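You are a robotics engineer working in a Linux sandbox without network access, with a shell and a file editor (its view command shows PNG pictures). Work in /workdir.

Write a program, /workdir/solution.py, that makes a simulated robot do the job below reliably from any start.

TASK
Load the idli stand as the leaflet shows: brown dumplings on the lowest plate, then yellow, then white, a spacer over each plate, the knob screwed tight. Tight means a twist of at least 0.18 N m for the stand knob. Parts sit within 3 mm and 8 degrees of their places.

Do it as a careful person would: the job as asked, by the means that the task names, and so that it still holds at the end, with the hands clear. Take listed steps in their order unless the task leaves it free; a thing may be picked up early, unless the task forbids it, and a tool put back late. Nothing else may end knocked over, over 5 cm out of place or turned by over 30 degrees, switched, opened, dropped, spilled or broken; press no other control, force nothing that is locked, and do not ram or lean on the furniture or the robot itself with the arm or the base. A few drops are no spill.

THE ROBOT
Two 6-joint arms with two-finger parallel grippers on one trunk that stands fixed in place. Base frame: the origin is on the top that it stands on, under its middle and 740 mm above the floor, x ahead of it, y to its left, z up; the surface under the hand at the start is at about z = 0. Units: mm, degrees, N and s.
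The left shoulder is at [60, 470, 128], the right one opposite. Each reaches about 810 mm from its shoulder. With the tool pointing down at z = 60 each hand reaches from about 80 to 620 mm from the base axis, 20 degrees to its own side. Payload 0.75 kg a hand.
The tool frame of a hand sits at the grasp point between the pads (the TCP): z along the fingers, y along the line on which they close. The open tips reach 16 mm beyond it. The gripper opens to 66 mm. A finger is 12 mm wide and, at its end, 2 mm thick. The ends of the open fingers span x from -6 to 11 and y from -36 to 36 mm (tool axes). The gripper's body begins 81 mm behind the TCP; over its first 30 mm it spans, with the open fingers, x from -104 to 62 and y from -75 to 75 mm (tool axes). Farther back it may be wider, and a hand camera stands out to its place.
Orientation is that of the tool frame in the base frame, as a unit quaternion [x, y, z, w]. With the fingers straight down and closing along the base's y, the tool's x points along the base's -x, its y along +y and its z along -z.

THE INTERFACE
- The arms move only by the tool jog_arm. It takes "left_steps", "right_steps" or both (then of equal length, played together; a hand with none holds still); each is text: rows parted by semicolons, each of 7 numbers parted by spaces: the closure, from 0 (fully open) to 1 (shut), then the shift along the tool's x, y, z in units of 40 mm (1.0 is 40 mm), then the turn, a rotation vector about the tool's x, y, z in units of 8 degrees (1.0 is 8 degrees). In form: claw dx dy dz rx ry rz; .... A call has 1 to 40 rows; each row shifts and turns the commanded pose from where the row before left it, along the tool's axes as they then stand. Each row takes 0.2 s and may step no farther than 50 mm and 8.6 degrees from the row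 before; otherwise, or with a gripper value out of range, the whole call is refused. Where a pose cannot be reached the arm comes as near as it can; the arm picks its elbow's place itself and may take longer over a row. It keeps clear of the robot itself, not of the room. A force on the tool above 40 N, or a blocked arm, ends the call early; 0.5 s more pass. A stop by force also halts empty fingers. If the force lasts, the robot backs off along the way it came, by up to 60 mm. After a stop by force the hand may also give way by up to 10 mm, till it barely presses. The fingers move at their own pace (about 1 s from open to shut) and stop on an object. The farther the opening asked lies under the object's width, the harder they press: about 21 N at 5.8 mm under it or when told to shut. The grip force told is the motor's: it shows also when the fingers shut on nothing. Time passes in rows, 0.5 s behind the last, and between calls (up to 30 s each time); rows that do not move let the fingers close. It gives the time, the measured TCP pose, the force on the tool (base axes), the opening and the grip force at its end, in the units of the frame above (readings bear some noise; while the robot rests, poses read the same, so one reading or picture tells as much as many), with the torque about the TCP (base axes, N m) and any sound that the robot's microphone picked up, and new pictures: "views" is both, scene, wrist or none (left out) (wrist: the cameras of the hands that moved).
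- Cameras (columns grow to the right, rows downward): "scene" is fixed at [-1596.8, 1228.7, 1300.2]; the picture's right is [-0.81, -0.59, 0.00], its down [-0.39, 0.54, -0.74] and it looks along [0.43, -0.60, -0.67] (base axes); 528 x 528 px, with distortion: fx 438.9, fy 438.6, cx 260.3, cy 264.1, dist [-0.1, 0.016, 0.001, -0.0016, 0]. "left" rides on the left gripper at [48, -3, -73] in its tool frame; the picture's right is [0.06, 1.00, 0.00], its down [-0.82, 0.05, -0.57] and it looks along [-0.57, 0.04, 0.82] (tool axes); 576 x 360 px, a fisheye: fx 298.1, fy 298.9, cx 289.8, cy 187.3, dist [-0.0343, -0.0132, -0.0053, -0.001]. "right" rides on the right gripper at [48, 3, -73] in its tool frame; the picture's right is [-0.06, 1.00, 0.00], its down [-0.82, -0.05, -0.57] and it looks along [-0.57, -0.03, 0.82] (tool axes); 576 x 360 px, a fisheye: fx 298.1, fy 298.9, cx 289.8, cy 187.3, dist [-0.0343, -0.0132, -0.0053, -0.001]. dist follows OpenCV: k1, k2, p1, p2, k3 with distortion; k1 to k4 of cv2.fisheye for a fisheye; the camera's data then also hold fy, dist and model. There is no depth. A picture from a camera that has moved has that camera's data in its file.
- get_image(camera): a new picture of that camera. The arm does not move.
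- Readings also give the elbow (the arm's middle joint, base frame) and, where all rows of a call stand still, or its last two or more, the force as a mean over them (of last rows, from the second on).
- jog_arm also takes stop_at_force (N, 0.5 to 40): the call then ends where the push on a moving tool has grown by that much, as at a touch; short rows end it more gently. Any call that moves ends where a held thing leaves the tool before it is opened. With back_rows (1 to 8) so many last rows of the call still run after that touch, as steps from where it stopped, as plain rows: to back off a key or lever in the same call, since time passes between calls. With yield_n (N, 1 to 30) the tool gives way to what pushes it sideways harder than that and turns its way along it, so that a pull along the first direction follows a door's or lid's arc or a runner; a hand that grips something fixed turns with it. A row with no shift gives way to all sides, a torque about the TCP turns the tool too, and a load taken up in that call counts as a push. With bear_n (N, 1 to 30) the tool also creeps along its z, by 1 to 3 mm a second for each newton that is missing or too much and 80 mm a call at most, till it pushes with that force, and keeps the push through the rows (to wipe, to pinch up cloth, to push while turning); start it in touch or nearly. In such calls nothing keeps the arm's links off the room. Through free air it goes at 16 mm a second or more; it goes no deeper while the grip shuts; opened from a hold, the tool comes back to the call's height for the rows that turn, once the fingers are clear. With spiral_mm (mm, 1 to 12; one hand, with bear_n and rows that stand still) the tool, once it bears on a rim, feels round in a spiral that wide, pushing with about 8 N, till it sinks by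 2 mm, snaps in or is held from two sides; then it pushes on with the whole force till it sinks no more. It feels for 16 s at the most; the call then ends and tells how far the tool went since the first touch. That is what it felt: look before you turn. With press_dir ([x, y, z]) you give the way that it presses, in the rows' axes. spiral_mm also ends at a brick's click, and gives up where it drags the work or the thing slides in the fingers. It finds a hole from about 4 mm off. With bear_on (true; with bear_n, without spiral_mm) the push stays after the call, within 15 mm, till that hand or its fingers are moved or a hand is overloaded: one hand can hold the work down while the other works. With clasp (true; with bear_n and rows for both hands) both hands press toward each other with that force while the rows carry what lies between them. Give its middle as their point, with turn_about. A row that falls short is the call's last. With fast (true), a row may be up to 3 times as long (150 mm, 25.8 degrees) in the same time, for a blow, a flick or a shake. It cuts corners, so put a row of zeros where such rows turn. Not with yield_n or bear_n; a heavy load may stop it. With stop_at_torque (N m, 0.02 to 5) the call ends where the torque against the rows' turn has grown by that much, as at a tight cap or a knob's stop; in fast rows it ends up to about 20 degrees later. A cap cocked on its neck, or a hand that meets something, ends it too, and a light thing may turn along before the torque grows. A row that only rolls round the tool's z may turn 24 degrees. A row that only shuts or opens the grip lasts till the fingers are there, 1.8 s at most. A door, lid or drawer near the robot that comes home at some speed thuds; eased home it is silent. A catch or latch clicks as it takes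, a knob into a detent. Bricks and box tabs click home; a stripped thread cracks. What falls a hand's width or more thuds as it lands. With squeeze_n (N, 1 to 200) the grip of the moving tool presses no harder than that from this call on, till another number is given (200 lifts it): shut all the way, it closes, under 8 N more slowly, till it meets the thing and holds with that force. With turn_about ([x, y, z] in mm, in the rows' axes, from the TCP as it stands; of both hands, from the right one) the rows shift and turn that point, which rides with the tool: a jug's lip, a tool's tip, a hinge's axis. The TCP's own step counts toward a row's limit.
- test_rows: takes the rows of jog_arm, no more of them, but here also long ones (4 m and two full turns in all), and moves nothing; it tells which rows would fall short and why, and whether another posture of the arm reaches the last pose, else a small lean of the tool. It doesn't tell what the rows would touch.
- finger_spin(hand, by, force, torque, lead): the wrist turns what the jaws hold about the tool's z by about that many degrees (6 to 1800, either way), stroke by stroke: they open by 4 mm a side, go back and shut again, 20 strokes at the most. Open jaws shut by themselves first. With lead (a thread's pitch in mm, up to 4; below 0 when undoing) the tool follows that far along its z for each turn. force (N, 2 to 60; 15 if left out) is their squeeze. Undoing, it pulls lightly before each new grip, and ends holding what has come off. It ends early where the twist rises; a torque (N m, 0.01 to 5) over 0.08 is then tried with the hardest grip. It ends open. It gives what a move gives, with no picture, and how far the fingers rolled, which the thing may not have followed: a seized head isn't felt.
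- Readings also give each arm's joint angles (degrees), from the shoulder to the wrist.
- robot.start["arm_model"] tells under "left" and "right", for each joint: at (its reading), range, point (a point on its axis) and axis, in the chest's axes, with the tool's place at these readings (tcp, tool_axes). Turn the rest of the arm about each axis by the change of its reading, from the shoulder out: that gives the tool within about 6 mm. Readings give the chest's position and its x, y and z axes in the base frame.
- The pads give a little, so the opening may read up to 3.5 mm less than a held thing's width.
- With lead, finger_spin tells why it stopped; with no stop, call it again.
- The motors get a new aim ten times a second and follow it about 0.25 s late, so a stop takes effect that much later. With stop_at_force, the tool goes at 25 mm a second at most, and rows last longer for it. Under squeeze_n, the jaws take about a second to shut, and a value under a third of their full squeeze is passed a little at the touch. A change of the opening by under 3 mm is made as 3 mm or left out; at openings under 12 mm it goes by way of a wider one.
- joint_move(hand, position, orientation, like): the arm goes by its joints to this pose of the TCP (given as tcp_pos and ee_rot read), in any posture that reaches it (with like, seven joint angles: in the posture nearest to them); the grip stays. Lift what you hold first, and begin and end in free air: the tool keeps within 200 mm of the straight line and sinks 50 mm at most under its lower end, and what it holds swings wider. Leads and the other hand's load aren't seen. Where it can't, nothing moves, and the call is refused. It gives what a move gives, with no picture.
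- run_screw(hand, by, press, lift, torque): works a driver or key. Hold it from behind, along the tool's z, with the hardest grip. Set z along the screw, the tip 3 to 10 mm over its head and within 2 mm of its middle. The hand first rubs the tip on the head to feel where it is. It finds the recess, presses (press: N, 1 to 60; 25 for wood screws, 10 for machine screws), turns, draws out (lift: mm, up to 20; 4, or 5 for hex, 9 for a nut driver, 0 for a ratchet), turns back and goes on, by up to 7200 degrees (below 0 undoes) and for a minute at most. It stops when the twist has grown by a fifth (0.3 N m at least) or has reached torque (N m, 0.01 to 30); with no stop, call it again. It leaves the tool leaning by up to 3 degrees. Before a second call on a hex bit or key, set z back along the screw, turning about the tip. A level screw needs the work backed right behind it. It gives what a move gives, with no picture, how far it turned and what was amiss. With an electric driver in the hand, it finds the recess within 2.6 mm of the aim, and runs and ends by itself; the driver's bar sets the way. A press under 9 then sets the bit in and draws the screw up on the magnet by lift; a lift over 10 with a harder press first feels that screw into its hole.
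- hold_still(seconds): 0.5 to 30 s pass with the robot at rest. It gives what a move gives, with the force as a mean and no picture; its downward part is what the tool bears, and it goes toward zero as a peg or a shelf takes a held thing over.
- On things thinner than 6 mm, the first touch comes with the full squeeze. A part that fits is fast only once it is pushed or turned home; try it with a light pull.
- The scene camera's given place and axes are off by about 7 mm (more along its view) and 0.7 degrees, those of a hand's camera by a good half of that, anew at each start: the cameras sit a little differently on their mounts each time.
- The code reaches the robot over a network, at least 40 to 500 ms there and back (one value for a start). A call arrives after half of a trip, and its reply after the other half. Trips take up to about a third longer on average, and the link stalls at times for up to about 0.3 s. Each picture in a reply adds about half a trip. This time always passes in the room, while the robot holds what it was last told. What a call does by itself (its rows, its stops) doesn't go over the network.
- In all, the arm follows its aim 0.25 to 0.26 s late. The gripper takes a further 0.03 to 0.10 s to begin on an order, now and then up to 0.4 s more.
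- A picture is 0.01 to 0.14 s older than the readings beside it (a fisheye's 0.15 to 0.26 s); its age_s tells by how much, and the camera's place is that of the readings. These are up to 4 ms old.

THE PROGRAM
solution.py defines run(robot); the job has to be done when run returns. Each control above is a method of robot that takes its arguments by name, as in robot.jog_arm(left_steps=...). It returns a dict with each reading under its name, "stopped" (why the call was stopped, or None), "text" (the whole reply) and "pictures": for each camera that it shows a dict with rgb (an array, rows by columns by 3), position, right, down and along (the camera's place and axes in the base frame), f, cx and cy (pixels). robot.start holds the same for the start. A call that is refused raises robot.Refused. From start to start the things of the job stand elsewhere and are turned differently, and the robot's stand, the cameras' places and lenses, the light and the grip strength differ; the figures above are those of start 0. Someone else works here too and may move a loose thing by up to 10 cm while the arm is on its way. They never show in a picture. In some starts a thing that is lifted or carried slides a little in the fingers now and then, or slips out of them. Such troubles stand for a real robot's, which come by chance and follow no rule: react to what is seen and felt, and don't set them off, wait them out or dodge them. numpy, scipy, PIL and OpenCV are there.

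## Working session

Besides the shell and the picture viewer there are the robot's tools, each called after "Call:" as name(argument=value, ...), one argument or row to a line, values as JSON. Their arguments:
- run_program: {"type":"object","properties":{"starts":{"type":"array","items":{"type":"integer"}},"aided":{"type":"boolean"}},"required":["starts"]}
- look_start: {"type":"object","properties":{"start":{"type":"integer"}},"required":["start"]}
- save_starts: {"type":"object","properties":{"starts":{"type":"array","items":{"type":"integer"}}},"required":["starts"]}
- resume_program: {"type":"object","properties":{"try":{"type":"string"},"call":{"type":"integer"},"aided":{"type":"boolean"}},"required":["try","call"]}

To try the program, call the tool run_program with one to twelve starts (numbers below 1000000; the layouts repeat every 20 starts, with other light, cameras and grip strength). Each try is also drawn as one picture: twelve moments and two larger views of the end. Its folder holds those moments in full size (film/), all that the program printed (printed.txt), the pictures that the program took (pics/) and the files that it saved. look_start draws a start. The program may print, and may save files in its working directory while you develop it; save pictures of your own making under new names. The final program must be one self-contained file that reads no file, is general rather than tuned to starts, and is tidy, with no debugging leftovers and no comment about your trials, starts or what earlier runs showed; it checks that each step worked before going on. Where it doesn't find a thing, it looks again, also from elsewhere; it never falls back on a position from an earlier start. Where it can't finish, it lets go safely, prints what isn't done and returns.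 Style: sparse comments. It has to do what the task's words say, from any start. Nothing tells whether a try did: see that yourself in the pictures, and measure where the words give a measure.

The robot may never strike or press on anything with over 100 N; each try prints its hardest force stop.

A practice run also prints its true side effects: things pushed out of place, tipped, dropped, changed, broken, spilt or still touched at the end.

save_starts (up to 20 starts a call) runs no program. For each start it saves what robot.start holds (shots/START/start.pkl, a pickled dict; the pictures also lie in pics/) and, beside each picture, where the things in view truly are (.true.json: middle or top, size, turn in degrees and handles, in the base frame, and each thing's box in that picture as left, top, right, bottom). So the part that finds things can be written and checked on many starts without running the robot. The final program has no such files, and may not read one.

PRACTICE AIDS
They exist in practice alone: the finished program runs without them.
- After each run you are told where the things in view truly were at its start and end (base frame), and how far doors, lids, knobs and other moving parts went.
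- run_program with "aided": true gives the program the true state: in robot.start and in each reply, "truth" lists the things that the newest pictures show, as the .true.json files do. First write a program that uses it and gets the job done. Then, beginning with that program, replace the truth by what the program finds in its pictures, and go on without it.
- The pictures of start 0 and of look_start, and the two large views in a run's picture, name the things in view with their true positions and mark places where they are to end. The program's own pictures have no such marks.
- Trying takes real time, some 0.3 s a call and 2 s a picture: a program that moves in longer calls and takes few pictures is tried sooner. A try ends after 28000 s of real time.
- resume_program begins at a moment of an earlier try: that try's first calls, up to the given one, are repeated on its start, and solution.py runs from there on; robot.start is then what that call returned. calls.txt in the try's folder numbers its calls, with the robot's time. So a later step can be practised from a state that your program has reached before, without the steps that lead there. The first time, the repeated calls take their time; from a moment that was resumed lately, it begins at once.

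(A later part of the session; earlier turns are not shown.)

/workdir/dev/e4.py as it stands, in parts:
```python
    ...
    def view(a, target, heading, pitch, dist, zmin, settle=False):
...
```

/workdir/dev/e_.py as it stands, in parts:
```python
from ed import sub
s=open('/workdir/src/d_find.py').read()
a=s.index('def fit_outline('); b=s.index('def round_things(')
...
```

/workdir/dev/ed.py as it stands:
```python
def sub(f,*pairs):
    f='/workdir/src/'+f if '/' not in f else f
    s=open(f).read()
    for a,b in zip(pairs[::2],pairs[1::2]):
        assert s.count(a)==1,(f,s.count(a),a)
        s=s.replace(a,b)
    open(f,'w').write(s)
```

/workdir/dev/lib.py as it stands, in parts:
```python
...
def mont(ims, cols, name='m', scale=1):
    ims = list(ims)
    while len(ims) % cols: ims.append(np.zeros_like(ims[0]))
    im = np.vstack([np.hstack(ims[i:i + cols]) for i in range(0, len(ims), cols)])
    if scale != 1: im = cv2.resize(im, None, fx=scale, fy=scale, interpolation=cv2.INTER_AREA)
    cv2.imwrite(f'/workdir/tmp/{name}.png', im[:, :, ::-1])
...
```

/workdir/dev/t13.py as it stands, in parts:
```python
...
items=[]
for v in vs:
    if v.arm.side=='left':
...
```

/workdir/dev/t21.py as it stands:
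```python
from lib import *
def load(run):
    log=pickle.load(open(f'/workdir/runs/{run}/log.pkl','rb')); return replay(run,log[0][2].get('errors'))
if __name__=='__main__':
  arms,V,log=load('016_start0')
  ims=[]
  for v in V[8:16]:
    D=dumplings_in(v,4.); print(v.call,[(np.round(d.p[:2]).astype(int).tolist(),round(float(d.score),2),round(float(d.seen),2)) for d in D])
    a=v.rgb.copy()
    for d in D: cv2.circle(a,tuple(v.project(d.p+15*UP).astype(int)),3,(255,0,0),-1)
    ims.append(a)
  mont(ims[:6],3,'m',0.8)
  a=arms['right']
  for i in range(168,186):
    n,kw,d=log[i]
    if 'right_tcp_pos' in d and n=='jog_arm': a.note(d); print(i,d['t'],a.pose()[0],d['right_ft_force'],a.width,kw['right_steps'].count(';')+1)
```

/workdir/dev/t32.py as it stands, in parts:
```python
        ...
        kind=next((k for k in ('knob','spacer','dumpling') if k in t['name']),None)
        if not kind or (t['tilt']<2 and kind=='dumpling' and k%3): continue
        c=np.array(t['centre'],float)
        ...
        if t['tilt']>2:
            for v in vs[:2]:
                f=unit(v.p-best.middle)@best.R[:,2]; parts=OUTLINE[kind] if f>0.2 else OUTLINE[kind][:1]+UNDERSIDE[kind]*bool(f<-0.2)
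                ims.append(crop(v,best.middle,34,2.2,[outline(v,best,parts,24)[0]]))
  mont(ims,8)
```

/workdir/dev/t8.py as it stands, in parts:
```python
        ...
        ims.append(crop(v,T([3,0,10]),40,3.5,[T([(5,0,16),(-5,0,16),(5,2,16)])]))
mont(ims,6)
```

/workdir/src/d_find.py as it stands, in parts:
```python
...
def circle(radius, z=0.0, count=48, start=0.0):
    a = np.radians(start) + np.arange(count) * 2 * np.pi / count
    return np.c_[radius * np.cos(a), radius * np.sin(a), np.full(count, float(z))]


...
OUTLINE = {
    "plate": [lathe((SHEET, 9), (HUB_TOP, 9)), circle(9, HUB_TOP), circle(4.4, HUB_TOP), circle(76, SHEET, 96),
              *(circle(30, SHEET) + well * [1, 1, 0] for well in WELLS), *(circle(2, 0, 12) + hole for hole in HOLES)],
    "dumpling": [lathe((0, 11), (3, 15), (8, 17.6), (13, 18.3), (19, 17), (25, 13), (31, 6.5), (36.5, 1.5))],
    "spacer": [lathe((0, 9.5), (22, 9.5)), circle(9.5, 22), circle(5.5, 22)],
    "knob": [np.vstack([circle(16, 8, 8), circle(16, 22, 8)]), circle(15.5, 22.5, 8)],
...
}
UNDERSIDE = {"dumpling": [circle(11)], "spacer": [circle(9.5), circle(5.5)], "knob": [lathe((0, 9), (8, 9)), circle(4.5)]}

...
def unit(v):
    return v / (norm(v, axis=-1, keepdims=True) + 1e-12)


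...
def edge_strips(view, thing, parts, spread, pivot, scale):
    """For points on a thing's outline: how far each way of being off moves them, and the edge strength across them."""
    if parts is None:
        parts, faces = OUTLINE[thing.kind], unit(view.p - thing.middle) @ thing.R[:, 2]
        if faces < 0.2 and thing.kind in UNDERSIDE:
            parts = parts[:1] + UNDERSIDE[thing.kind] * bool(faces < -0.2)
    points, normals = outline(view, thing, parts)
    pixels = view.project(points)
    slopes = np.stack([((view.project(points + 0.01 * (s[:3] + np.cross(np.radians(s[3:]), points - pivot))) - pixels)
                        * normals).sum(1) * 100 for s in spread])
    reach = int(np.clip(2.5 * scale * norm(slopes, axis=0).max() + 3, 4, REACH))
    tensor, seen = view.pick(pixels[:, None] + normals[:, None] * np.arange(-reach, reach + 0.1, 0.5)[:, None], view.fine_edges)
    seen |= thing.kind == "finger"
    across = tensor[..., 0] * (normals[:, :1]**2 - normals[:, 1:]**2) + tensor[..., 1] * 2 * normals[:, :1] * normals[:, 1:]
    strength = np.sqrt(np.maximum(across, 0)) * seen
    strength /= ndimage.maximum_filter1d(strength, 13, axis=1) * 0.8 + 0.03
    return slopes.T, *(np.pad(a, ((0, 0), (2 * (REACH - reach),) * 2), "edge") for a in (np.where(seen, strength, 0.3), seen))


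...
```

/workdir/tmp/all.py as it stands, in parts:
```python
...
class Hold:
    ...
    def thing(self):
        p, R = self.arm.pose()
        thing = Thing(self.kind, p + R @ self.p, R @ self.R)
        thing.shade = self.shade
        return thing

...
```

View /workdir/tmp/m.png

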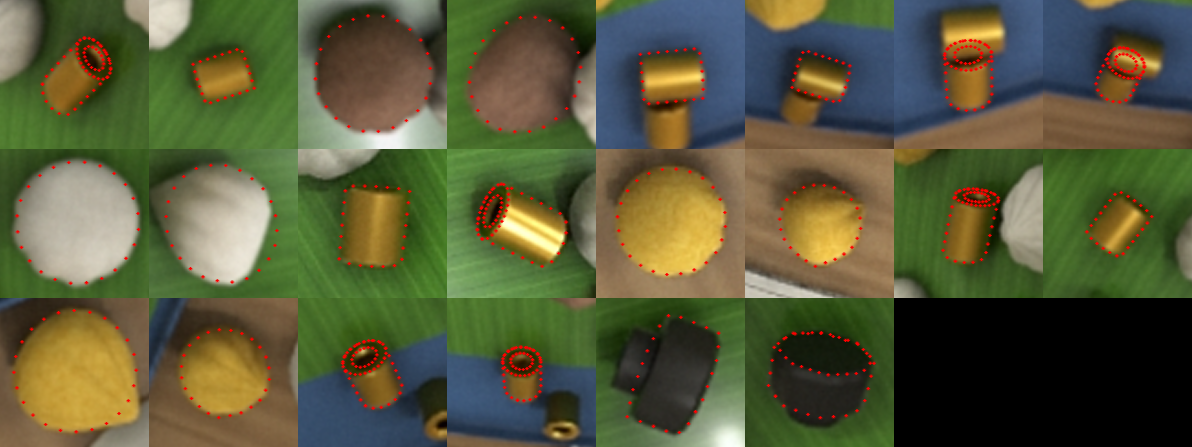

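```bash
cd /workdir/dev; python3 - <<'P'
from ed import sub
sub('d_find.py','''UNDERSIDE = {"dumpling": [circle(11)], "spacer"''','''UNDERSIDE = {"spacer"''',
'''        parts, faces = OUTLINE[thing.kind], unit(view.p - thing.middle) @ thing.R[:, 2]
        if faces < 0.2 and thing.kind in UNDERSIDE:
            parts = parts[:1] + UNDERSIDE[thing.kind] * bool(faces < -0.2)
''','''        parts = OUTLINE[thing.kind]
        if (view.p - thing.middle) @ thing.R[:, 2] < 0:
            parts = parts[:1] + UNDERSIDE.get(thing.kind, [])
''')
sub('/workdir/dev/t32.py',"if not kind or (t['tilt']<2 and kind=='dumpling' and k%3): continue","if kind!='dumpling': continue","UNDERSIDE[kind]*bool(f<-0.2)","UNDERSIDE.get(kind,[])","for v in vs[:2]:","for v in vs:","mont(ims,8)","mont(ims,6)","34,2.2","34,2.8")
P
python3 t32.py | cut -c1-100
```

```text
10 brown  true 128 137 3 lying 129 93 0.89 up 0.84 [ 317. -193.   20.] [ 316. -191.   18.] pl -0.01 
10 yellow true 0 -80 3 lying 129 30 0.86 up 0.86 [ 402. -113.   16.] [ 404. -113.   19.] pl 0.43 0.3
10 yellow true 0 -91 3 lying 135 26 0.85 up 0.90 [ 352. -259.   19.] [ 354. -260.   23.] pl 0.33 0.4
10 yellow true 0 -91 2 lying 133 -114 0.96 up 0.94 [ 213. -331.   18.] [ 214. -332.   23.] pl 0.37 0
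10 white  true 0 -63 3 lying 132 27 0.89 up 0.89 [ 282. -183.   20.] [ 284. -183.   23.] pl 0.52 0.4
10 white  true 128 -151 3 lying 127 -29 0.86 up 0.81 [ 243. -247.   21.] [ 247. -250.   18.] pl 0.04
11 brown  true 0 -94 3 lying 130 27 1.00 up 1.00 [ 288. -145.   18.] [ 289. -142.   23.] pl 0.36 0.3
11 brown  true 0 -13 3 lying 136 -1 0.96 up 0.99 [ 356. -196.   18.] [ 357. -194.   23.] pl 0.32 0.3
11 brown  true 0 -90 3 lying 130 -59 1.03 up 1.02 [ 356. -302.   17.] [ 356. -300.   23.] pl 0.25 0.
11 yellow true 128 82 3 lying 127 114 0.86 up 0.81 [404. -47.  17.] [404. -41.  14.] pl -0.03 0.3s
11 yellow true 0 -73 3 lying 131 146 0.87 up 0.91 [ 211. -188.   19.] [ 211. -185.   23.] pl 0.38 0.
11 yellow true 0 -79 2 lying 132 -91 0.96 up 0.94 [ 256. -321.   17.] [ 256. -318.   23.] pl 0.40 0.
11 white  true 0 -91 3 lying 138 27 0.94 up 0.95 [ 355. -152.   19.] [ 355. -150.   23.] pl 0.57 0.3
11 white  true 0 -90 3 lying 137 148 0.86 up 0.93 [ 218. -228.   19.] [ 218. -225.   23.] pl 0.49 0.
11 white  true 0 -91 2 lying 134 -55 1.01 up 1.02 [ 288. -302.   19.] [ 288. -299.   23.] pl 0.42 0.
12 brown  true 0 -70 3 lying 130 31 0.98 up 0.98 [ 283. -186.   20.] [ 284. -187.   23.] pl 0.39 0.4
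12 brown  true 0 -77 3 lying 134 -28 0.94 up 0.99 [ 349. -236.   18.] [ 348. -239.   23.] pl 0.34 0.
12 brown  true 0 -90 3 lying 126 -59 1.00 up 1.01 [ 407. -346.   19.] [ 406. -350.   23.] pl 0.18 0.
12 yellow true 53 -108 3 lying 126 8 0.75 up 0.74 [ 386. -122.   19.] [ 384. -121.   20.] pl -0.20 0
12 yellow true 0 -50 3 lying 132 60 0.85 up 0.88 [ 199. -234.   15.] [ 198. -235.   19.] pl 0.42 0.3
12 yellow true 0 -55 3 lying 133 -87 0.97 up 0.97 [ 251. -357.   18.] [ 250. -359.   23.] pl 0.31 0.
12 white  true 0 -96 3 lying 136 7 0.93 up 0.92 [ 406. -196.   17.] [ 406. -199.   23.] pl 0.59 0.3s
12 white  true 0 -91 3 lying 138 -29 0.93 up 0.94 [ 269. -272.   19.] [ 268. -274.   23.] pl 0.49 0.
12 white  true 0 -90 2 lying 129 29 1.00 up 1.02 [ 338. -347.   20.] [ 337. -350.   23.] pl 0.36 0.2
```

View /workdir/tmp/m.png

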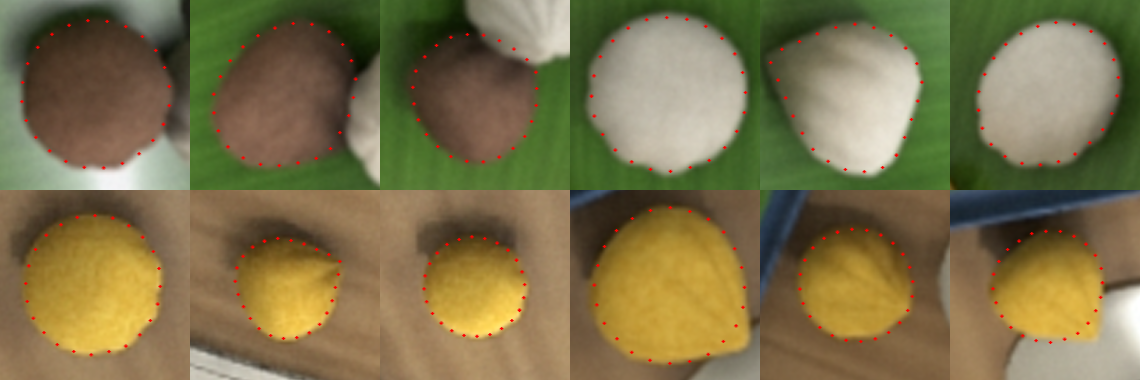

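```bash
cd /workdir && wc -l src/*.py && cat src/a_head.py src/b_arm.py
```

```text
  104 src/a_head.py
  133 src/b_arm.py
  120 src/c_view.py
  268 src/d_find.py
  104 src/e_cal.py
   92 src/f_plan.py
   86 src/g_hold.py
  206 src/h_scene.py
  343 src/i_job.py
 1456 total
"""Load the idli stand: three plates, each with three dumplings and a spacer, then the knob."""
from collections import namedtuple
from functools import cached_property

import cv2
import numpy as np
from scipy import ndimage
from scipy.optimize import least_squares
from scipy.spatial import cKDTree
from scipy.spatial.transform import Rotation

UP = np.array([0.0, 0.0, 1.0])
norm = np.linalg.norm


class Trouble(Exception):
    """A step could not be done."""


# ---------------------------------------------------------------- kinematics

SHOULDER = {"left": np.array([60.0, 470.0, 128.0]), "right": np.array([60.0, -470.0, 128.0])}
UPPER, FORE, HAND = 305.94, 300.0, 199.8
Q_LOW = np.radians([-74, -68, 17, -160, 16, -168])
Q_HIGH = np.radians([74, 76, 146, 160, 117, 168])
LEVER = np.array([500.0, 500.0, 400.0, 200.0, 200.0, 90.0])


def turn(axis, angle):
    angle = np.asarray(angle, float)
    i, j = (axis + 1) % 3, (axis + 2) % 3
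    R = np.zeros(angle.shape + (3, 3))
    R[..., axis, axis] = 1
    R[..., i, i] = R[..., j, j] = np.cos(angle)
    R[..., j, i] = np.sin(angle)
    R[..., i, j] = -np.sin(angle)
    return R


def rotvec(v):
    return Rotation.from_rotvec(v).as_matrix()


def facing(heading, pitch):
    """Tool axes with level jaws; a positive pitch points the fingers toward the heading."""
    return turn(2, np.radians(heading)) @ turn(1, np.radians(180.0 - pitch))


def level(heading):
    return np.array([np.cos(np.radians(heading)), np.sin(np.radians(heading)), 0.0])


def bearing(v):
    return np.degrees(np.arctan2(v[1], v[0]))


def wrap(angle, period=360.0):
    return (angle + period / 2) % period - period / 2


def forward(side, q):
    """TCP, tool axes, elbow and wrist for one set of joint angles or for many."""
    q = np.asarray(q)
    R = turn(2, q[..., 0]) @ turn(1, q[..., 1])
    elbow = SHOULDER[side] + UPPER * R[..., 2]
    R = R @ turn(1, q[..., 2])
    wrist = elbow + FORE * R[..., 2]
    R = R @ turn(2, q[..., 3]) @ turn(1, q[..., 4]) @ turn(2, q[..., 5])
    return wrist + HAND * R[..., 2], R, elbow, wrist


def inverse(side, p, R):
    w = np.asarray(p) - HAND * R[..., 2] - SHOULDER[side]
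    out = np.hypot(w[..., 0], w[..., 1])
    bend = np.arccos(np.clip((out**2 + w[..., 2]**2 - UPPER**2 - FORE**2) / (2 * UPPER * FORE), -1, 1))
    lean = np.arctan2(out, w[..., 2]) - np.arctan2(FORE * np.sin(bend), UPPER + FORE * np.cos(bend))
    swing = np.arctan2(w[..., 1], w[..., 0])
    M = np.swapaxes(turn(2, swing) @ turn(1, lean + bend), -1, -2) @ R
    return np.stack([swing, lean, bend, np.arctan2(M[..., 1, 2], M[..., 0, 2]),
                     np.arccos(np.clip(M[..., 2, 2], -1, 1)), np.arctan2(M[..., 2, 1], -M[..., 2, 0])], -1)


# An arm's errors: a small turn before each joint, shift of its base, link lengths and sag under its weight;
# then the shift and turn of its camera on the mount, the picture's centre and the focal length (per cent).
DOUBT = np.array([0.5, 0.5, 0.7, 0.25, 0.35, 0.05, 0.25, 0.35, 0.25, 0.15, 0.05, 2.5, 0.15, 2.0, 0.05, 0.15, 0.05, 2.5,
                  3.5, 3.5, 2.0, 1.0, 1.0, 0.4, 0.4, 3.5, 3.5, 3.5, 0.35, 0.35, 0.2, 1.2, 1.2, 0.15])


def true_pose(side, q, errors):
    """Where the tool truly is when the joints read q."""
    q = np.array(q, float)
    q[..., 1] += np.radians(errors[23]) * np.sin(q[..., 1])
    q[..., 2] += np.radians(errors[24]) * (np.sin(q[..., 1] + q[..., 2]) - 0.8)
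    skews = rotvec(np.radians(errors[:18]).reshape(6, 3))
    p, R = SHOULDER[side] + errors[18:21], np.eye(3)
    for k, (axis, length) in enumerate(zip((2, 1, 1, 2, 1, 2), (0, UPPER + errors[21], FORE + errors[22], 0, 0, HAND))):
        R = R @ skews[k] @ turn(axis, q[..., k])
        p = p + length * R[..., 2]
    return p, R


def in_range(q):
    return np.all((q >= Q_LOW) & (q <= Q_HIGH), -1)



# ---------------------------------------------------------------- arms

FULL_OPEN = 66.1
RAISE = np.array([0, 0, 1.0, 0, 0])
FRICTION = np.radians([0.24, 0.48, 0.36, 0.03, 0.02, 0.16])


class Arm:
    """One arm. A stance is the tool's true x, y, z, heading and pitch, with the jaws level."""

    def __init__(self, robot, side):
        self.robot, self.side = robot, side
        self.errors = np.zeros(len(DOUBT))
        self.closure, self.hold, self.barred = 0.0, None, []
        self.note(robot.start)
        self.restart()

    def note(self, reply):
        self.reply = reply
        self.read_p = np.array(reply[self.side + "_tcp_pos"], float)
        self.read_R = Rotation.from_quat(reply[self.side + "_ee_rot"]).as_matrix()
        self.q = inverse(self.side, self.read_p, self.read_R)
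        self.width = float(reply[self.side + "_gripper_width"])

    def restart(self):
        self.command, self.goal, self.way = self.q, self.q, np.zeros(6)

    def pose(self, q=None):
        return true_pose(self.side, self.q if q is None else q, self.errors)

    def joints(self, stances):
        """The joint readings at which the tool truly has these stances."""
        stances = np.asarray(stances, float)
        q = ideal = inverse(self.side, stances[..., :3], facing(stances[..., 3], stances[..., 4]))
        for _ in range(4):
            q = q + wrap(ideal - inverse(self.side, *self.pose(q)), 2 * np.pi)
        return q

    def stance(self):
        p, R = self.pose(self.goal)
        swing = np.degrees(self.goal[0])
        heading = swing + wrap(bearing(R[:, 1]) - 90 - swing)
        return np.r_[p, heading, np.degrees(np.arctan2(R[:, 2] @ level(heading), -R[2, 2]))]

    def line(self, start, end):
        return self.joints(np.linspace(start, end, int(norm((end - start) * [1, 1, 1, 2.5, 2.5]) / 9) + 2))

    def steps(self, commands):
        p, R = forward(self.side, commands)[:2]
        back = np.swapaxes(R[:-1], 1, 2)
        shifts = np.einsum("nij,nj->ni", back, np.diff(p, axis=0))
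        return np.c_[shifts / 40, Rotation.from_matrix(back @ R[1:]).as_rotvec(degrees=True) / 8]

    def send(self, commands, **options):
        """Play joint commands as rows of tool steps."""
        commands = np.vstack([self.command, commands])
        steps = self.steps(commands)
        pieces = (np.maximum(norm(steps[:, :3], axis=1) / 1.2, norm(steps[:, 3:], axis=1) / 1.03) + 1).astype(int)
        commands = np.vstack([np.linspace(a, b, n + 1)[1:] for a, b, n in zip(commands, commands[1:], pieces)])
        for first in range(0, len(commands), 40):
            part = np.vstack([self.command, commands[first:first + 40]])
            rows = "; ".join(" ".join("%.5f" % v for v in (self.closure, *step)) for step in self.steps(part))
            self.note(self.robot.jog_arm(**{self.side + "_steps": rows}, **options))
            self.command = part[-1]
            short = any(key.startswith(self.side + " hand out of reach") for key in self.reply)
            if self.reply["stopped"] or short:
                reason = self.reply["stopped"] or "out of reach"
                dbg('HALT', reason, [self.reply[k] for k in self.reply if 'reach' in k])
                if short:
                    self.barred.append(self.q)
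                self.note(self.robot.hold_still(seconds=0.5))
                self.restart()
                raise Trouble("the %s hand was stopped: %s" % (self.side, reason))

    def follow(self, path, speed):
        """Run along joint waypoints, easing in and out and leading each joint by its friction."""
        path = np.vstack([self.goal, path])
        steps = self.steps(path)
        length = np.r_[0, np.cumsum(np.maximum(40 * norm(steps[:, :3], axis=1), 40 * norm(steps[:, 3:], axis=1)) + 1e-6)]
        count = int(np.ceil(length[-1] / (0.2 * speed))) + 2
        pace = np.minimum(np.minimum(np.arange(1, count + 1) / 2, np.arange(count, 0, -1) / 2.5), 1)
        at = np.cumsum(pace) / pace.sum() * length[-1]
        points = np.stack([np.interp(at, length, path[:, j]) for j in range(6)], 1)
        ways = np.clip(np.diff(np.vstack([path[0], points]), axis=0) * LEVER / 0.05, -1, 1)
        self.goal, self.way = path[-1], ways[-1]
        self.send(points + FRICTION * ways)

    def go(self, stance, speed=100.0, free=True):
        path = self.line(self.stance(), np.array(stance, float))[1:]
        if np.abs(np.diff(np.vstack([self.goal, path]), axis=0)).max() > 0.6 or path[-1, 2] < 0.15:
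            raise Trouble("the %s arm can't make a straight move" % self.side)
        self.follow(path, speed)
        if free:
            self.learn(np.abs(self.way) > 0.9, 0.5)

    def learn(self, moved, gain):
        """The commanded pose and the load aren't told: infer their offset from where the joints came to rest."""
        lag = self.q - self.command
        self.command = self.command + gain * np.where(moved, lag + FRICTION * self.way, lag - np.clip(lag, -FRICTION, FRICTION))

    def miss(self):
        return self.pose()[0] - self.pose(self.goal)[0]

    def settle(self, tolerance, slack=1.0):
        """Work the joints through their friction till the tool is at the goal; its height may be off by the slack."""
        stance = self.stance()
        for k in range(11):
            self.goal = self.joints(stance + np.clip(self.pose()[0][2] - stance[2], -slack, slack) * RAISE)
            if norm(self.miss()) < tolerance * (1 + 0.1 * k) and norm(self.pose()[1] - self.pose(self.goal)[1]) < 0.022:
                dbg('settled', k)
                return
            error = self.goal - self.q
            active = np.abs(error) * LEVER > 0.5 * tolerance
            self.way = np.where(active, np.sign(error), 0)
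            self.send((self.goal + FRICTION * self.way)[None])
            self.learn(active, 0.4)

    def roll(self, angle):
        """Turn the wrist alone; gives the twist about the vertical that it then feels."""
        step = np.radians([0, 0, 0, 0, 0, angle])
        self.goal = self.goal + step
        self.send(self.command + np.linspace(0 * step, step, int(abs(angle) / 8.2) + 2)[1:])
        return self.reply[self.side + "_moment"][2]

    def grip(self, opening, squeeze=200):
        self.closure = float(np.clip(1 - opening / FULL_OPEN, 0, 1))
        self.send(self.command[None], squeeze_n=squeeze)

    def look(self):
        self.note(self.robot.hold_still(seconds=0.5))
        return View(self, self.robot.get_image(camera=self.side)["pictures"][self.side])
```

```bash
cd /workdir && cat src/c_view.py src/d_find.py
```

```text
# ---------------------------------------------------------------- pictures

def slab(*corners):
    return np.array([(x, y, z) for x, ys, z in corners for y in ys], float)


FINGERTIP = slab((7.8, (0.4, 1.6), 16), (-2.5, (0.4, 1.6), 16), (12.1, (2.9, 12.5), -6), (-10, (2.6, 9.4), -6))
FINGER = [slab((7.8, (0.4, 1.6), 16), (-2.5, (0.4, 1.6), 16), (16.4, (5.4, 23.4), -28), (-27, (7.6, 27), -56)),
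          slab((16.4, (5.4, 23.4), -28), (26.1, (7, 30), -45.6), (21.2, (7, 36), -58.7), (-27, (7.6, 27), -56), (-6, (4, 40), -75))]


class View:
    """A hand camera's picture, with the geometry to go between pixels and the base frame."""

    def __init__(self, arm, picture):
        self.arm, self.q, self.width = arm, arm.q, arm.width
        self.given_focal = np.array([picture["f"], picture["fy"]], float)
        self.middle = np.array([picture["cx"], picture["cy"]], float)
        self.dist = np.array(picture["dist"], float)
        axes = Rotation.from_matrix(np.stack([picture["right"], picture["down"], picture["along"]], 1)).as_matrix()
        self.mount_p = arm.read_R.T @ (np.array(picture["position"], float) - arm.read_p)
        self.mount_R = arm.read_R.T @ axes
        r, g, b = cv2.split(np.log(np.asarray(picture["rgb"], np.float32)[..., :3] + 16))
        self.image = cv2.merge([(r + g + b) / 3, r - g, b - g])
        self.update()

    def update(self):
        errors = self.arm.errors
        self.tool_p, self.tool_R = self.arm.pose(self.q)
        self.p = self.tool_p + self.tool_R @ (self.mount_p + errors[25:28])
        self.R = self.tool_R @ rotvec(np.radians(errors[28:31])) @ self.mount_R
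        self.centre, self.focal = self.middle + errors[31:33], self.given_focal * (1 + errors[33] / 100)
        self.__dict__.pop("clear", None)

    def bend(self, angle):
        a = angle * angle
        return 1 + a * (self.dist[0] + a * (self.dist[1] + a * (self.dist[2] + a * self.dist[3])))

    def lens(self, local):
        r = np.hypot(local[..., 0], local[..., 1]) + 1e-9
        angle = np.minimum(np.arctan2(r, local[..., 2]), 1.5)
        return local[..., :2] * (angle * self.bend(angle) / r)[..., None]

    def project(self, points):
        return self.centre + self.focal * self.lens((np.asarray(points, float) - self.p) @ self.R)

    def rays(self, pixels):
        xy = (np.asarray(pixels, float) - self.centre) / self.focal
        r = angle = norm(xy, axis=-1) + 1e-9
        for _ in range(8):
            angle = r / self.bend(angle)
        return np.concatenate([xy * (np.sin(angle) / r)[..., None], np.cos(angle)[..., None]], -1) @ self.R.T

    def on_level(self, pixels, z):
        rays = self.rays(pixels)
        return self.p + rays * ((z - self.p[2]) / np.minimum(rays[..., 2:], -0.02))

    def both_fingers(self, pieces):
        return [(piece + [0, self.width / 2, 0]) * [1, sign, 1] for piece in pieces for sign in (1, -1)]

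    @cached_property
    def clear(self):
        """Where the picture is free of the fingers."""
        clear = np.zeros(self.image.shape[:2], np.uint8)
        cv2.circle(clear, tuple(int(v) for v in self.middle), 286, 1, -1)
        for piece in self.both_fingers(FINGER):
            points = outline(self, Thing("finger", self.tool_p, self.tool_R), [piece], 240)[0]
            cv2.fillPoly(clear, [np.int32(self.project(points).round())], 0)
        return cv2.erode(clear, np.ones((7, 7), np.uint8), borderValue=0).astype(np.float32)

    def pick(self, pixels, image=None):
        """The picture's values at these pixels, and whether each is in free view."""
        flat = np.clip(pixels, -9, 999).astype(np.float32).reshape(-1, 2)
        count = len(flat)
        flat = np.pad(flat, ((0, -count % 256), (0, 0))).reshape(-1, 256, 2)
        image = self.image if image is None else image
        values = cv2.remap(image, flat, None, cv2.INTER_LINEAR, borderMode=cv2.BORDER_REPLICATE)
        seen = cv2.remap(self.clear, flat, None, cv2.INTER_LINEAR) > 0.99
        shape = pixels.shape[:-1]
        return values.reshape(flat.size // 2, -1)[:count].reshape(shape + (-1,)), seen.ravel()[:count].reshape(shape)

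    def sample(self, points):
        return self.pick(self.project(points))

    def sees(self, points):
        return self.sample(np.atleast_2d(points))[1]

    def edges(self, blur):
        """The colour gradient's structure tensor: xx - yy, 2 xy and xx + yy."""
        smooth = cv2.GaussianBlur(self.image, (0, 0), blur) * np.float32([1.0, 1.6, 0.8])
        dx, dy = cv2.Sobel(smooth, -1, 1, 0) * (blur / 8), cv2.Sobel(smooth, -1, 0, 1) * (blur / 8)
        xx, xy, yy = (dx * dx).sum(2), (dx * dy).sum(2), (dy * dy).sum(2)
        return cv2.merge([xx - yy, 2 * xy, xx + yy])

    @cached_property
    def fine_edges(self):
        return self.edges(0.9)

    @cached_property
    def edge_ways(self):
        tensor = cv2.GaussianBlur(self.edges(1.2), (0, 0), 1.2)
        return tensor[..., :2] / (tensor[..., 2:] + 0.03**2)

    @cached_property
    def spots(self):
        """Pixels and strengths of small dark blobs."""
        layers = []
        for blur in (1.0, 1.5, 2.2, 3.3, 5.0):
            smooth = cv2.GaussianBlur(self.image[..., 0], (0, 0), blur)
            xx, yy, xy = (cv2.Sobel(smooth, -1, i, j) / 4 for i, j in ((2, 0), (0, 2), (1, 1)))
            layers.append(((xx + yy) / 2 - np.hypot((xx - yy) / 2, xy)) * blur**2)
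        layers = np.array(layers)
        best = layers.max(0)
        v, u = np.nonzero((best == cv2.dilate(best, np.ones((5, 5)))) & (best > 0.04) & (self.clear > 0))
        k = layers[:, v, u].argmax(0)
        top = best[v, u]
        shift = [np.clip((a - b) / (2 * (a + b - 2 * top) - 1e-9), -1, 1)
                 for a, b in ((layers[k, v, u - 1], layers[k, v, u + 1]), (layers[k, v - 1, u], layers[k, v + 1, u]))]
        return np.c_[u + shift[0], v + shift[1]], top


# ---------------------------------------------------------------- finding things

def circle(radius, z=0.0, count=48, start=0.0):
    a = np.radians(start) + np.arange(count) * 2 * np.pi / count
    return np.c_[radius * np.cos(a), radius * np.sin(a), np.full(count, float(z))]


def lathe(*profile):
    return np.vstack([circle(radius, z) for z, radius in profile])


# Each thing's frame has its origin in the middle of its foot. Outlines are lists of convex point sets.
TRAY_FLOOR = 4.0
SHEET, HUB_TOP = 12.0, 28.0
WELLS = circle(41, 2, 3, 60)
HOLES = np.vstack([np.array([(48, 0, SHEET), (66, 0, SHEET), (58, 10, SHEET), (58, -10, SHEET)]) @ turn(2, a).T
                   for a in np.radians([0, 120, 240])])
ROD_TOP = 184.0
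REACH = 40
MIDDLE = {"plate": 23.0, "dumpling": 14.0, "spacer": 11.0, "knob": 15.0, "stand": 0.0}
OUTLINE = {
    "plate": [lathe((SHEET, 9), (HUB_TOP, 9)), circle(9, HUB_TOP), circle(4.4, HUB_TOP), circle(76, SHEET, 96),
              *(circle(30, SHEET) + well * [1, 1, 0] for well in WELLS), *(circle(2, 0, 12) + hole for hole in HOLES)],
    "dumpling": [lathe((0, 11), (3, 15), (8, 17.6), (13, 18.3), (19, 17), (25, 13), (31, 6.5), (36.5, 1.5))],
    "spacer": [lathe((0, 9.5), (22, 9.5)), circle(9.5, 22), circle(5.5, 22)],
    "knob": [np.vstack([circle(16, 8, 8), circle(16, 22, 8)]), circle(15.5, 22.5, 8)],
    "stand": [lathe((0, 60), (3, 60)), lathe((30, 4), (170, 4))],
}
UNDERSIDE = {"spacer": [circle(9.5), circle(5.5)], "knob": [lathe((0, 9), (8, 9)), circle(4.5)]}


class Thing:
    def __init__(self, kind, p, R=None, score=0.0):
        self.kind, self.p, self.score = kind, np.array(p, float), score
        self.R = np.eye(3) if R is None else R
        self.shade, self.seen = np.zeros(3), 1.0

    @property
    def yaw(self):
        return bearing(self.R[:, 0])

    @property
    def tilt(self):
        return np.degrees(np.arccos(np.clip(self.R[2, 2], -1, 1)))

    @property
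    def middle(self):
        return self.at(MIDDLE[self.kind] * UP)

    def at(self, points):
        return self.p + np.asarray(points, float) @ self.R.T


def unit(v):
    return v / (norm(v, axis=-1, keepdims=True) + 1e-12)


def outline(view, thing, parts, most=90):
    """Points on the outlines of a thing's parts as the view sees them, and the normals there in the picture."""
    points, ahead = [], []
    for part in parts:
        cloud = thing.at(part)
        along = unit(unit(cloud - view.p).mean(0))
        side = unit(np.cross(along, view.R[:, 1]))
        flat = (cloud - view.p) @ np.c_[side, np.cross(along, side)] / np.maximum((cloud - view.p) @ along, 1)[:, None]
        hull = cv2.convexHull(np.float32(1000 * flat), returnPoints=False)[:, 0]
        ring = cloud[np.r_[hull, hull[0]]]
        length = np.r_[0, np.cumsum(norm(np.diff(view.project(ring), axis=0), axis=1) + 1e-6)]
        at = np.linspace(0, length[-1], int(np.clip(length[-1] / 2, 16, most)), endpoint=False)
        for out, shift in ((points, 0), (ahead, 0.3)):
            out.append(np.stack([np.interp(at + shift, length, ring[:, k]) for k in range(3)], 1))
    points = np.vstack(points)
    tangents = unit(view.project(np.vstack(ahead)) - view.project(points))
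    return points, tangents[:, ::-1] * [1, -1]


def shifted(thing, step, pivot):
    """The thing moved by a shift and a turn (degrees) about a point."""
    spin = rotvec(np.radians(step[3:]))
    moved = Thing(thing.kind, pivot + spin @ (thing.p - pivot) + step[:3], spin @ thing.R, thing.score)
    moved.shade = thing.shade
    return moved


def edge_strips(view, thing, parts, spread, pivot, scale):
    """For points on a thing's outline: how far each way of being off moves them, and the edge strength across them."""
    if parts is None:
        parts = OUTLINE[thing.kind]
        if (view.p - thing.middle) @ thing.R[:, 2] < 0:
            parts = parts[:1] + UNDERSIDE.get(thing.kind, [])
    points, normals = outline(view, thing, parts)
    pixels = view.project(points)
    slopes = np.stack([((view.project(points + 0.01 * (s[:3] + np.cross(np.radians(s[3:]), points - pivot))) - pixels)
                        * normals).sum(1) * 100 for s in spread])
    reach = int(np.clip(2.5 * scale * norm(slopes, axis=0).max() + 3, 4, REACH))
    tensor, seen = view.pick(pixels[:, None] + normals[:, None] * np.arange(-reach, reach + 0.1, 0.5)[:, None], view.fine_edges)
    seen |= thing.kind == "finger"
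    across = tensor[..., 0] * (normals[:, :1]**2 - normals[:, 1:]**2) + tensor[..., 1] * 2 * normals[:, :1] * normals[:, 1:]
    strength = np.sqrt(np.maximum(across, 0)) * seen
    strength /= ndimage.maximum_filter1d(strength, 13, axis=1) * 0.8 + 0.03
    return slopes.T, *(np.pad(a, ((0, 0), (2 * (REACH - reach),) * 2), "edge") for a in (np.where(seen, strength, 0.3), seen))


def fit_outline(views, thing, spread, parts=None, pivot=None):
    """Lay a thing's outline on the edges in one view or several. The rows of spread are the ways in which it may be off."""
    spread = np.diag(spread)[np.array(spread) > 0] if np.ndim(spread) == 1 else np.array(spread, float)
    pivot = thing.p if pivot is None else pivot
    dice = np.random.default_rng(0)
    best, fitted = np.zeros(len(spread)), thing
    for scale in (1.0, 0.3):
        strips = [edge_strips(view, fitted, parts, spread, pivot, scale) for view in np.atleast_1d(views)]
        slopes, strength, seen = (np.vstack(a) for a in zip(*strips))
        rows = np.arange(len(slopes))
        start, cloud = best.copy(), best + dice.normal(size=(1500, len(spread))) * scale
        for _ in range(6):
            at = np.clip(((cloud - start) @ slopes.T + REACH) * 2, 0, 4 * REACH - 0.001)
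            low = at.astype(int)
            values = strength[rows, low] * (low + 1 - at) + strength[rows, low + 1] * (at - low)
            order = np.argsort(0.004 * (cloud**2).sum(1) - values.mean(1))[:25]
            best, elite = cloud[order[0]], cloud[order]
            cloud = np.vstack([best, best + dice.normal(size=(300, 25)) @ (elite - best) / 6])
        fitted = shifted(thing, best @ spread, pivot)
    visible = seen[rows, low[order[0]]]
    fitted.seen = visible.mean()
    fitted.score = values[order[0]][visible].mean() if visible.sum() > 5 else 0.0
    return fitted


def round_things(view, z, radius, ball, least):
    """Places at height z where the picture shows a ring of this radius, the best first."""
    step = min(max(radius / 8, 1.5), 3.0)
    x, y = (view.p[k] + np.arange(-1, 1, step / (1.3 * (view.p[2] - z))) * 1.3 * (view.p[2] - z) for k in (0, 1))
    grid = np.stack(np.broadcast_arrays(x[:, None], y, z), -1)
    rays = unit(grid - view.p)
    use = view.sample(grid)[1] & (rays[..., 2] < -0.55) & (np.abs(grid[..., 0] - 340) < 240) & (np.abs(grid[..., 1]) < 560)
    if not use.any():
        return []
    normal = rays[use] if ball else UP[None]
    one = unit(np.cross(normal, [0, 1, 0]))
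    a = circle(radius, count=20)
    pixels = view.project(grid[use][:, None] + a[:, :1] * one[:, None] + a[:, 1:2] * np.cross(normal, one)[:, None])
    t = unit(np.roll(pixels, -1, 1) - np.roll(pixels, 1, 1))
    ways, seen = view.pick(pixels, view.edge_ways)
    agree = ways[..., 0] * (t[..., 1]**2 - t[..., 0]**2) - ways[..., 1] * 2 * t[..., 0] * t[..., 1]
    score = np.zeros(use.shape)
    score[use] = (agree * seen).sum(1) / np.maximum(seen.sum(1), 15)
    peaks = (score == ndimage.maximum_filter(score, int(1.5 * radius / step))) & (score > least)
    return [(grid[peaks][k], score[peaks][k]) for k in np.argsort(-score[peaks])[:20]]


def tint(view, points):
    """Median brightness, red and blue at these points."""
    values, seen = view.sample(points)
    return np.median(values[seen], 0) if seen.any() else np.full(3, np.nan)


def plates_in(view, foot):
    """Plates with their foot at this height, known by their holes: (plate, hole numbers, pixels)."""
    pixels = view.spots[0][np.argsort(-view.spots[1])[:160]]
    pixels = pixels[view.rays(pixels)[:, 2] < -0.4]
    pattern = HOLES[:, 0] + 1j * HOLES[:, 1]
    found = []
    while len(pixels) >= 6:
        flat = view.on_level(pixels, foot + SHEET)[:, :2] @ [1, 1j]
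        tree = cKDTree(np.c_[flat.real, flat.imag])
        gaps = flat - flat[:, None]
        scales, middles = [], []
        for k in range(4):
            factor = gaps / (pattern[k + 4] - pattern[k])
            i, j = np.nonzero(np.abs(np.abs(factor) - 1) < 0.1)
            scales.append(factor[i, j])
            middles.append(flat[i] - factor[i, j] * pattern[k])
        guesses = np.concatenate(middles)[:, None] + np.concatenate(scales)[:, None] * pattern
        if not len(guesses):
            break
        misses = tree.query(np.stack([guesses.real, guesses.imag], -1), distance_upper_bound=6)[0]
        guess = guesses[np.exp(-(misses / 2.5)**2).sum(1).argmax()]
        guess = np.c_[guess.real, guess.imag]
        basis = np.c_[HOLES[:, :2], np.ones(12)]
        for limit in (5.0, 2.5, 1.6):
            miss, index = tree.query(guess)
            hit = miss < limit
            if hit.sum() < 6:
                return found
            mapping = np.linalg.lstsq(basis[hit], tree.data[index[hit]], rcond=None)[0]
            guess = basis @ mapping
        yaw = np.arctan2(mapping[0, 1] - mapping[1, 0], mapping[0, 0] + mapping[1, 1])
        plate = Thing("plate", [*mapping[2], foot], turn(2, yaw), hit.sum())
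        inside = np.abs(flat - mapping[2] @ [1, 1j]) < 74
        bore = norm(view.on_level(view.spots[0], foot + HUB_TOP)[:, :2] - plate.p[:2], axis=1).min() < 4
        if hit.sum() + 2 * bore >= 8 and inside.sum() < 50 and abs(tint(view, plate.at(circle(40, SHEET)))[1]) < 0.25:
            found.append((plate, np.nonzero(hit)[0], pixels[index[hit]]))
        pixels = pixels[~inside]
    return found


def fit_holes(view, plate):
    """The plate turned and laid on the holes that show round its middle, at the height that their spread tells; or None."""
    flat = view.on_level(view.spots[0], plate.p[2] + SHEET)[:, :2] @ [1, 1j]
    middle, pattern = plate.p[:2] @ [1, 1j], HOLES[:, :2] @ [1, 1j]
    flat = np.r_[flat[np.abs(flat - middle) < 76], middle]
    spins = np.exp(1j * np.radians(plate.yaw + np.arange(-60, 60)))
    gaps = np.abs((middle + spins[:, None] * pattern)[..., None] - flat).min(2)
    spin = spins[np.exp(-(gaps / 2.5)**2).sum(1).argmax()]
    for limit in (4.0, 2.0, 1.3):
        gaps = np.abs((middle + spin * pattern)[:, None] - flat)
        hit = gaps.min(1) < limit
        if hit.sum() < 5:
            return None
        middle, spin = np.linalg.lstsq(np.c_[np.ones(12), pattern][hit], flat[gaps.argmin(1)[hit]], rcond=None)[0]
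    p = view.p + ([middle.real, middle.imag, plate.p[2] + SHEET] - view.p) / abs(spin)
    return Thing("plate", p - SHEET * UP, turn(2, np.angle(spin)), hit.sum())


def patch(view, middle, radius):
    """Points on a disc that faces the camera."""
    one = unit(np.cross(middle - view.p, [0, 1, 0]))
    other = np.cross(unit(middle - view.p), one)
    a = np.vstack([circle(radius * k / 3, count=6 * k) for k in (1, 2, 3)])
    return middle + a[:, :1] * one + a[:, 1:2] * other


def dumplings_in(view, foot):
    found = []
    for middle, _ in round_things(view, foot + 16, 17.8, True, 0.3):
        inner, seen = view.sample(patch(view, middle, 13))
        if seen.mean() < 0.8 or any(norm(middle[:2] - other.p[:2]) < 33 for other in found):
            continue
        shade = np.median(inner[seen], 0)
        if shade[1] < -0.15 or shade[0] < 3.7 or np.percentile(inner[seen, 1], 10) < shade[1] - 0.2:
            continue
        thing = fit_outline(view, Thing("dumpling", [*middle[:2], foot]), [1.5, 1.5, 0, 0, 0, 0])
        thing.shade = shade
        if thing.score > 0.68:
            found.append(thing)
    return found


def spacers_in(view, foot):
    found = []
    for middle in view.on_level(view.spots[0][view.spots[1] > 0.12], foot + 21):
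        ring, seen = view.sample(middle + circle(7.5, 1, 16))
        if (middle - view.p)[2] / norm(middle - view.p) < -0.5 and (seen & (ring[:, 1] > 0.02) & (ring[:, 2] < -0.4)).sum() > 11:
            thing = fit_outline(view, Thing("spacer", [*middle[:2], foot]), [1, 1, 0, 0, 0, 0])
            if thing.score > 0.7 and all(norm(thing.p - other.p) > 15 for other in found):
                found.append(thing)
    return found


def knobs_in(view, foot):
    found = []
    for middle, _ in round_things(view, foot + 15, 16.5, True, 0.2):
        inner, seen = view.sample(middle + np.vstack([circle(5, 8, 6), circle(11, 8, 12)]))
        around = tint(view, patch(view, middle, 26)[18:])
        shade = np.median(inner, 0)
        if seen.mean() > 0.8 and np.ptp(inner[seen, 0]) < 0.6 and shade[0] < around[0] - 0.1 and abs(shade[1]) < 0.25 and abs(shade[2]) < 0.3:
            found.append(fit_outline(view, Thing("knob", [*middle[:2], foot]), [1.5, 1.5, 0, 0, 0, 12]))
    return [thing for thing in sorted(found, key=lambda thing: -thing.score)[:1] if thing.score > 0.63]


def stands_in(view):
    found = []
    for middle, _ in round_things(view, 2.0, 60.0, False, 0.3)[:4]:
        if abs(tint(view, middle + circle(45))[1]) < 0.25:
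            found.append(fit_outline(view, Thing("stand", [*middle[:2], 0]), [2, 2, 0, 0, 0, 0], OUTLINE["stand"][:1]))
    return [thing for thing in sorted(found, key=lambda thing: -thing.score)[:1] if thing.score > 0.63 and thing.seen > 0.6]
```

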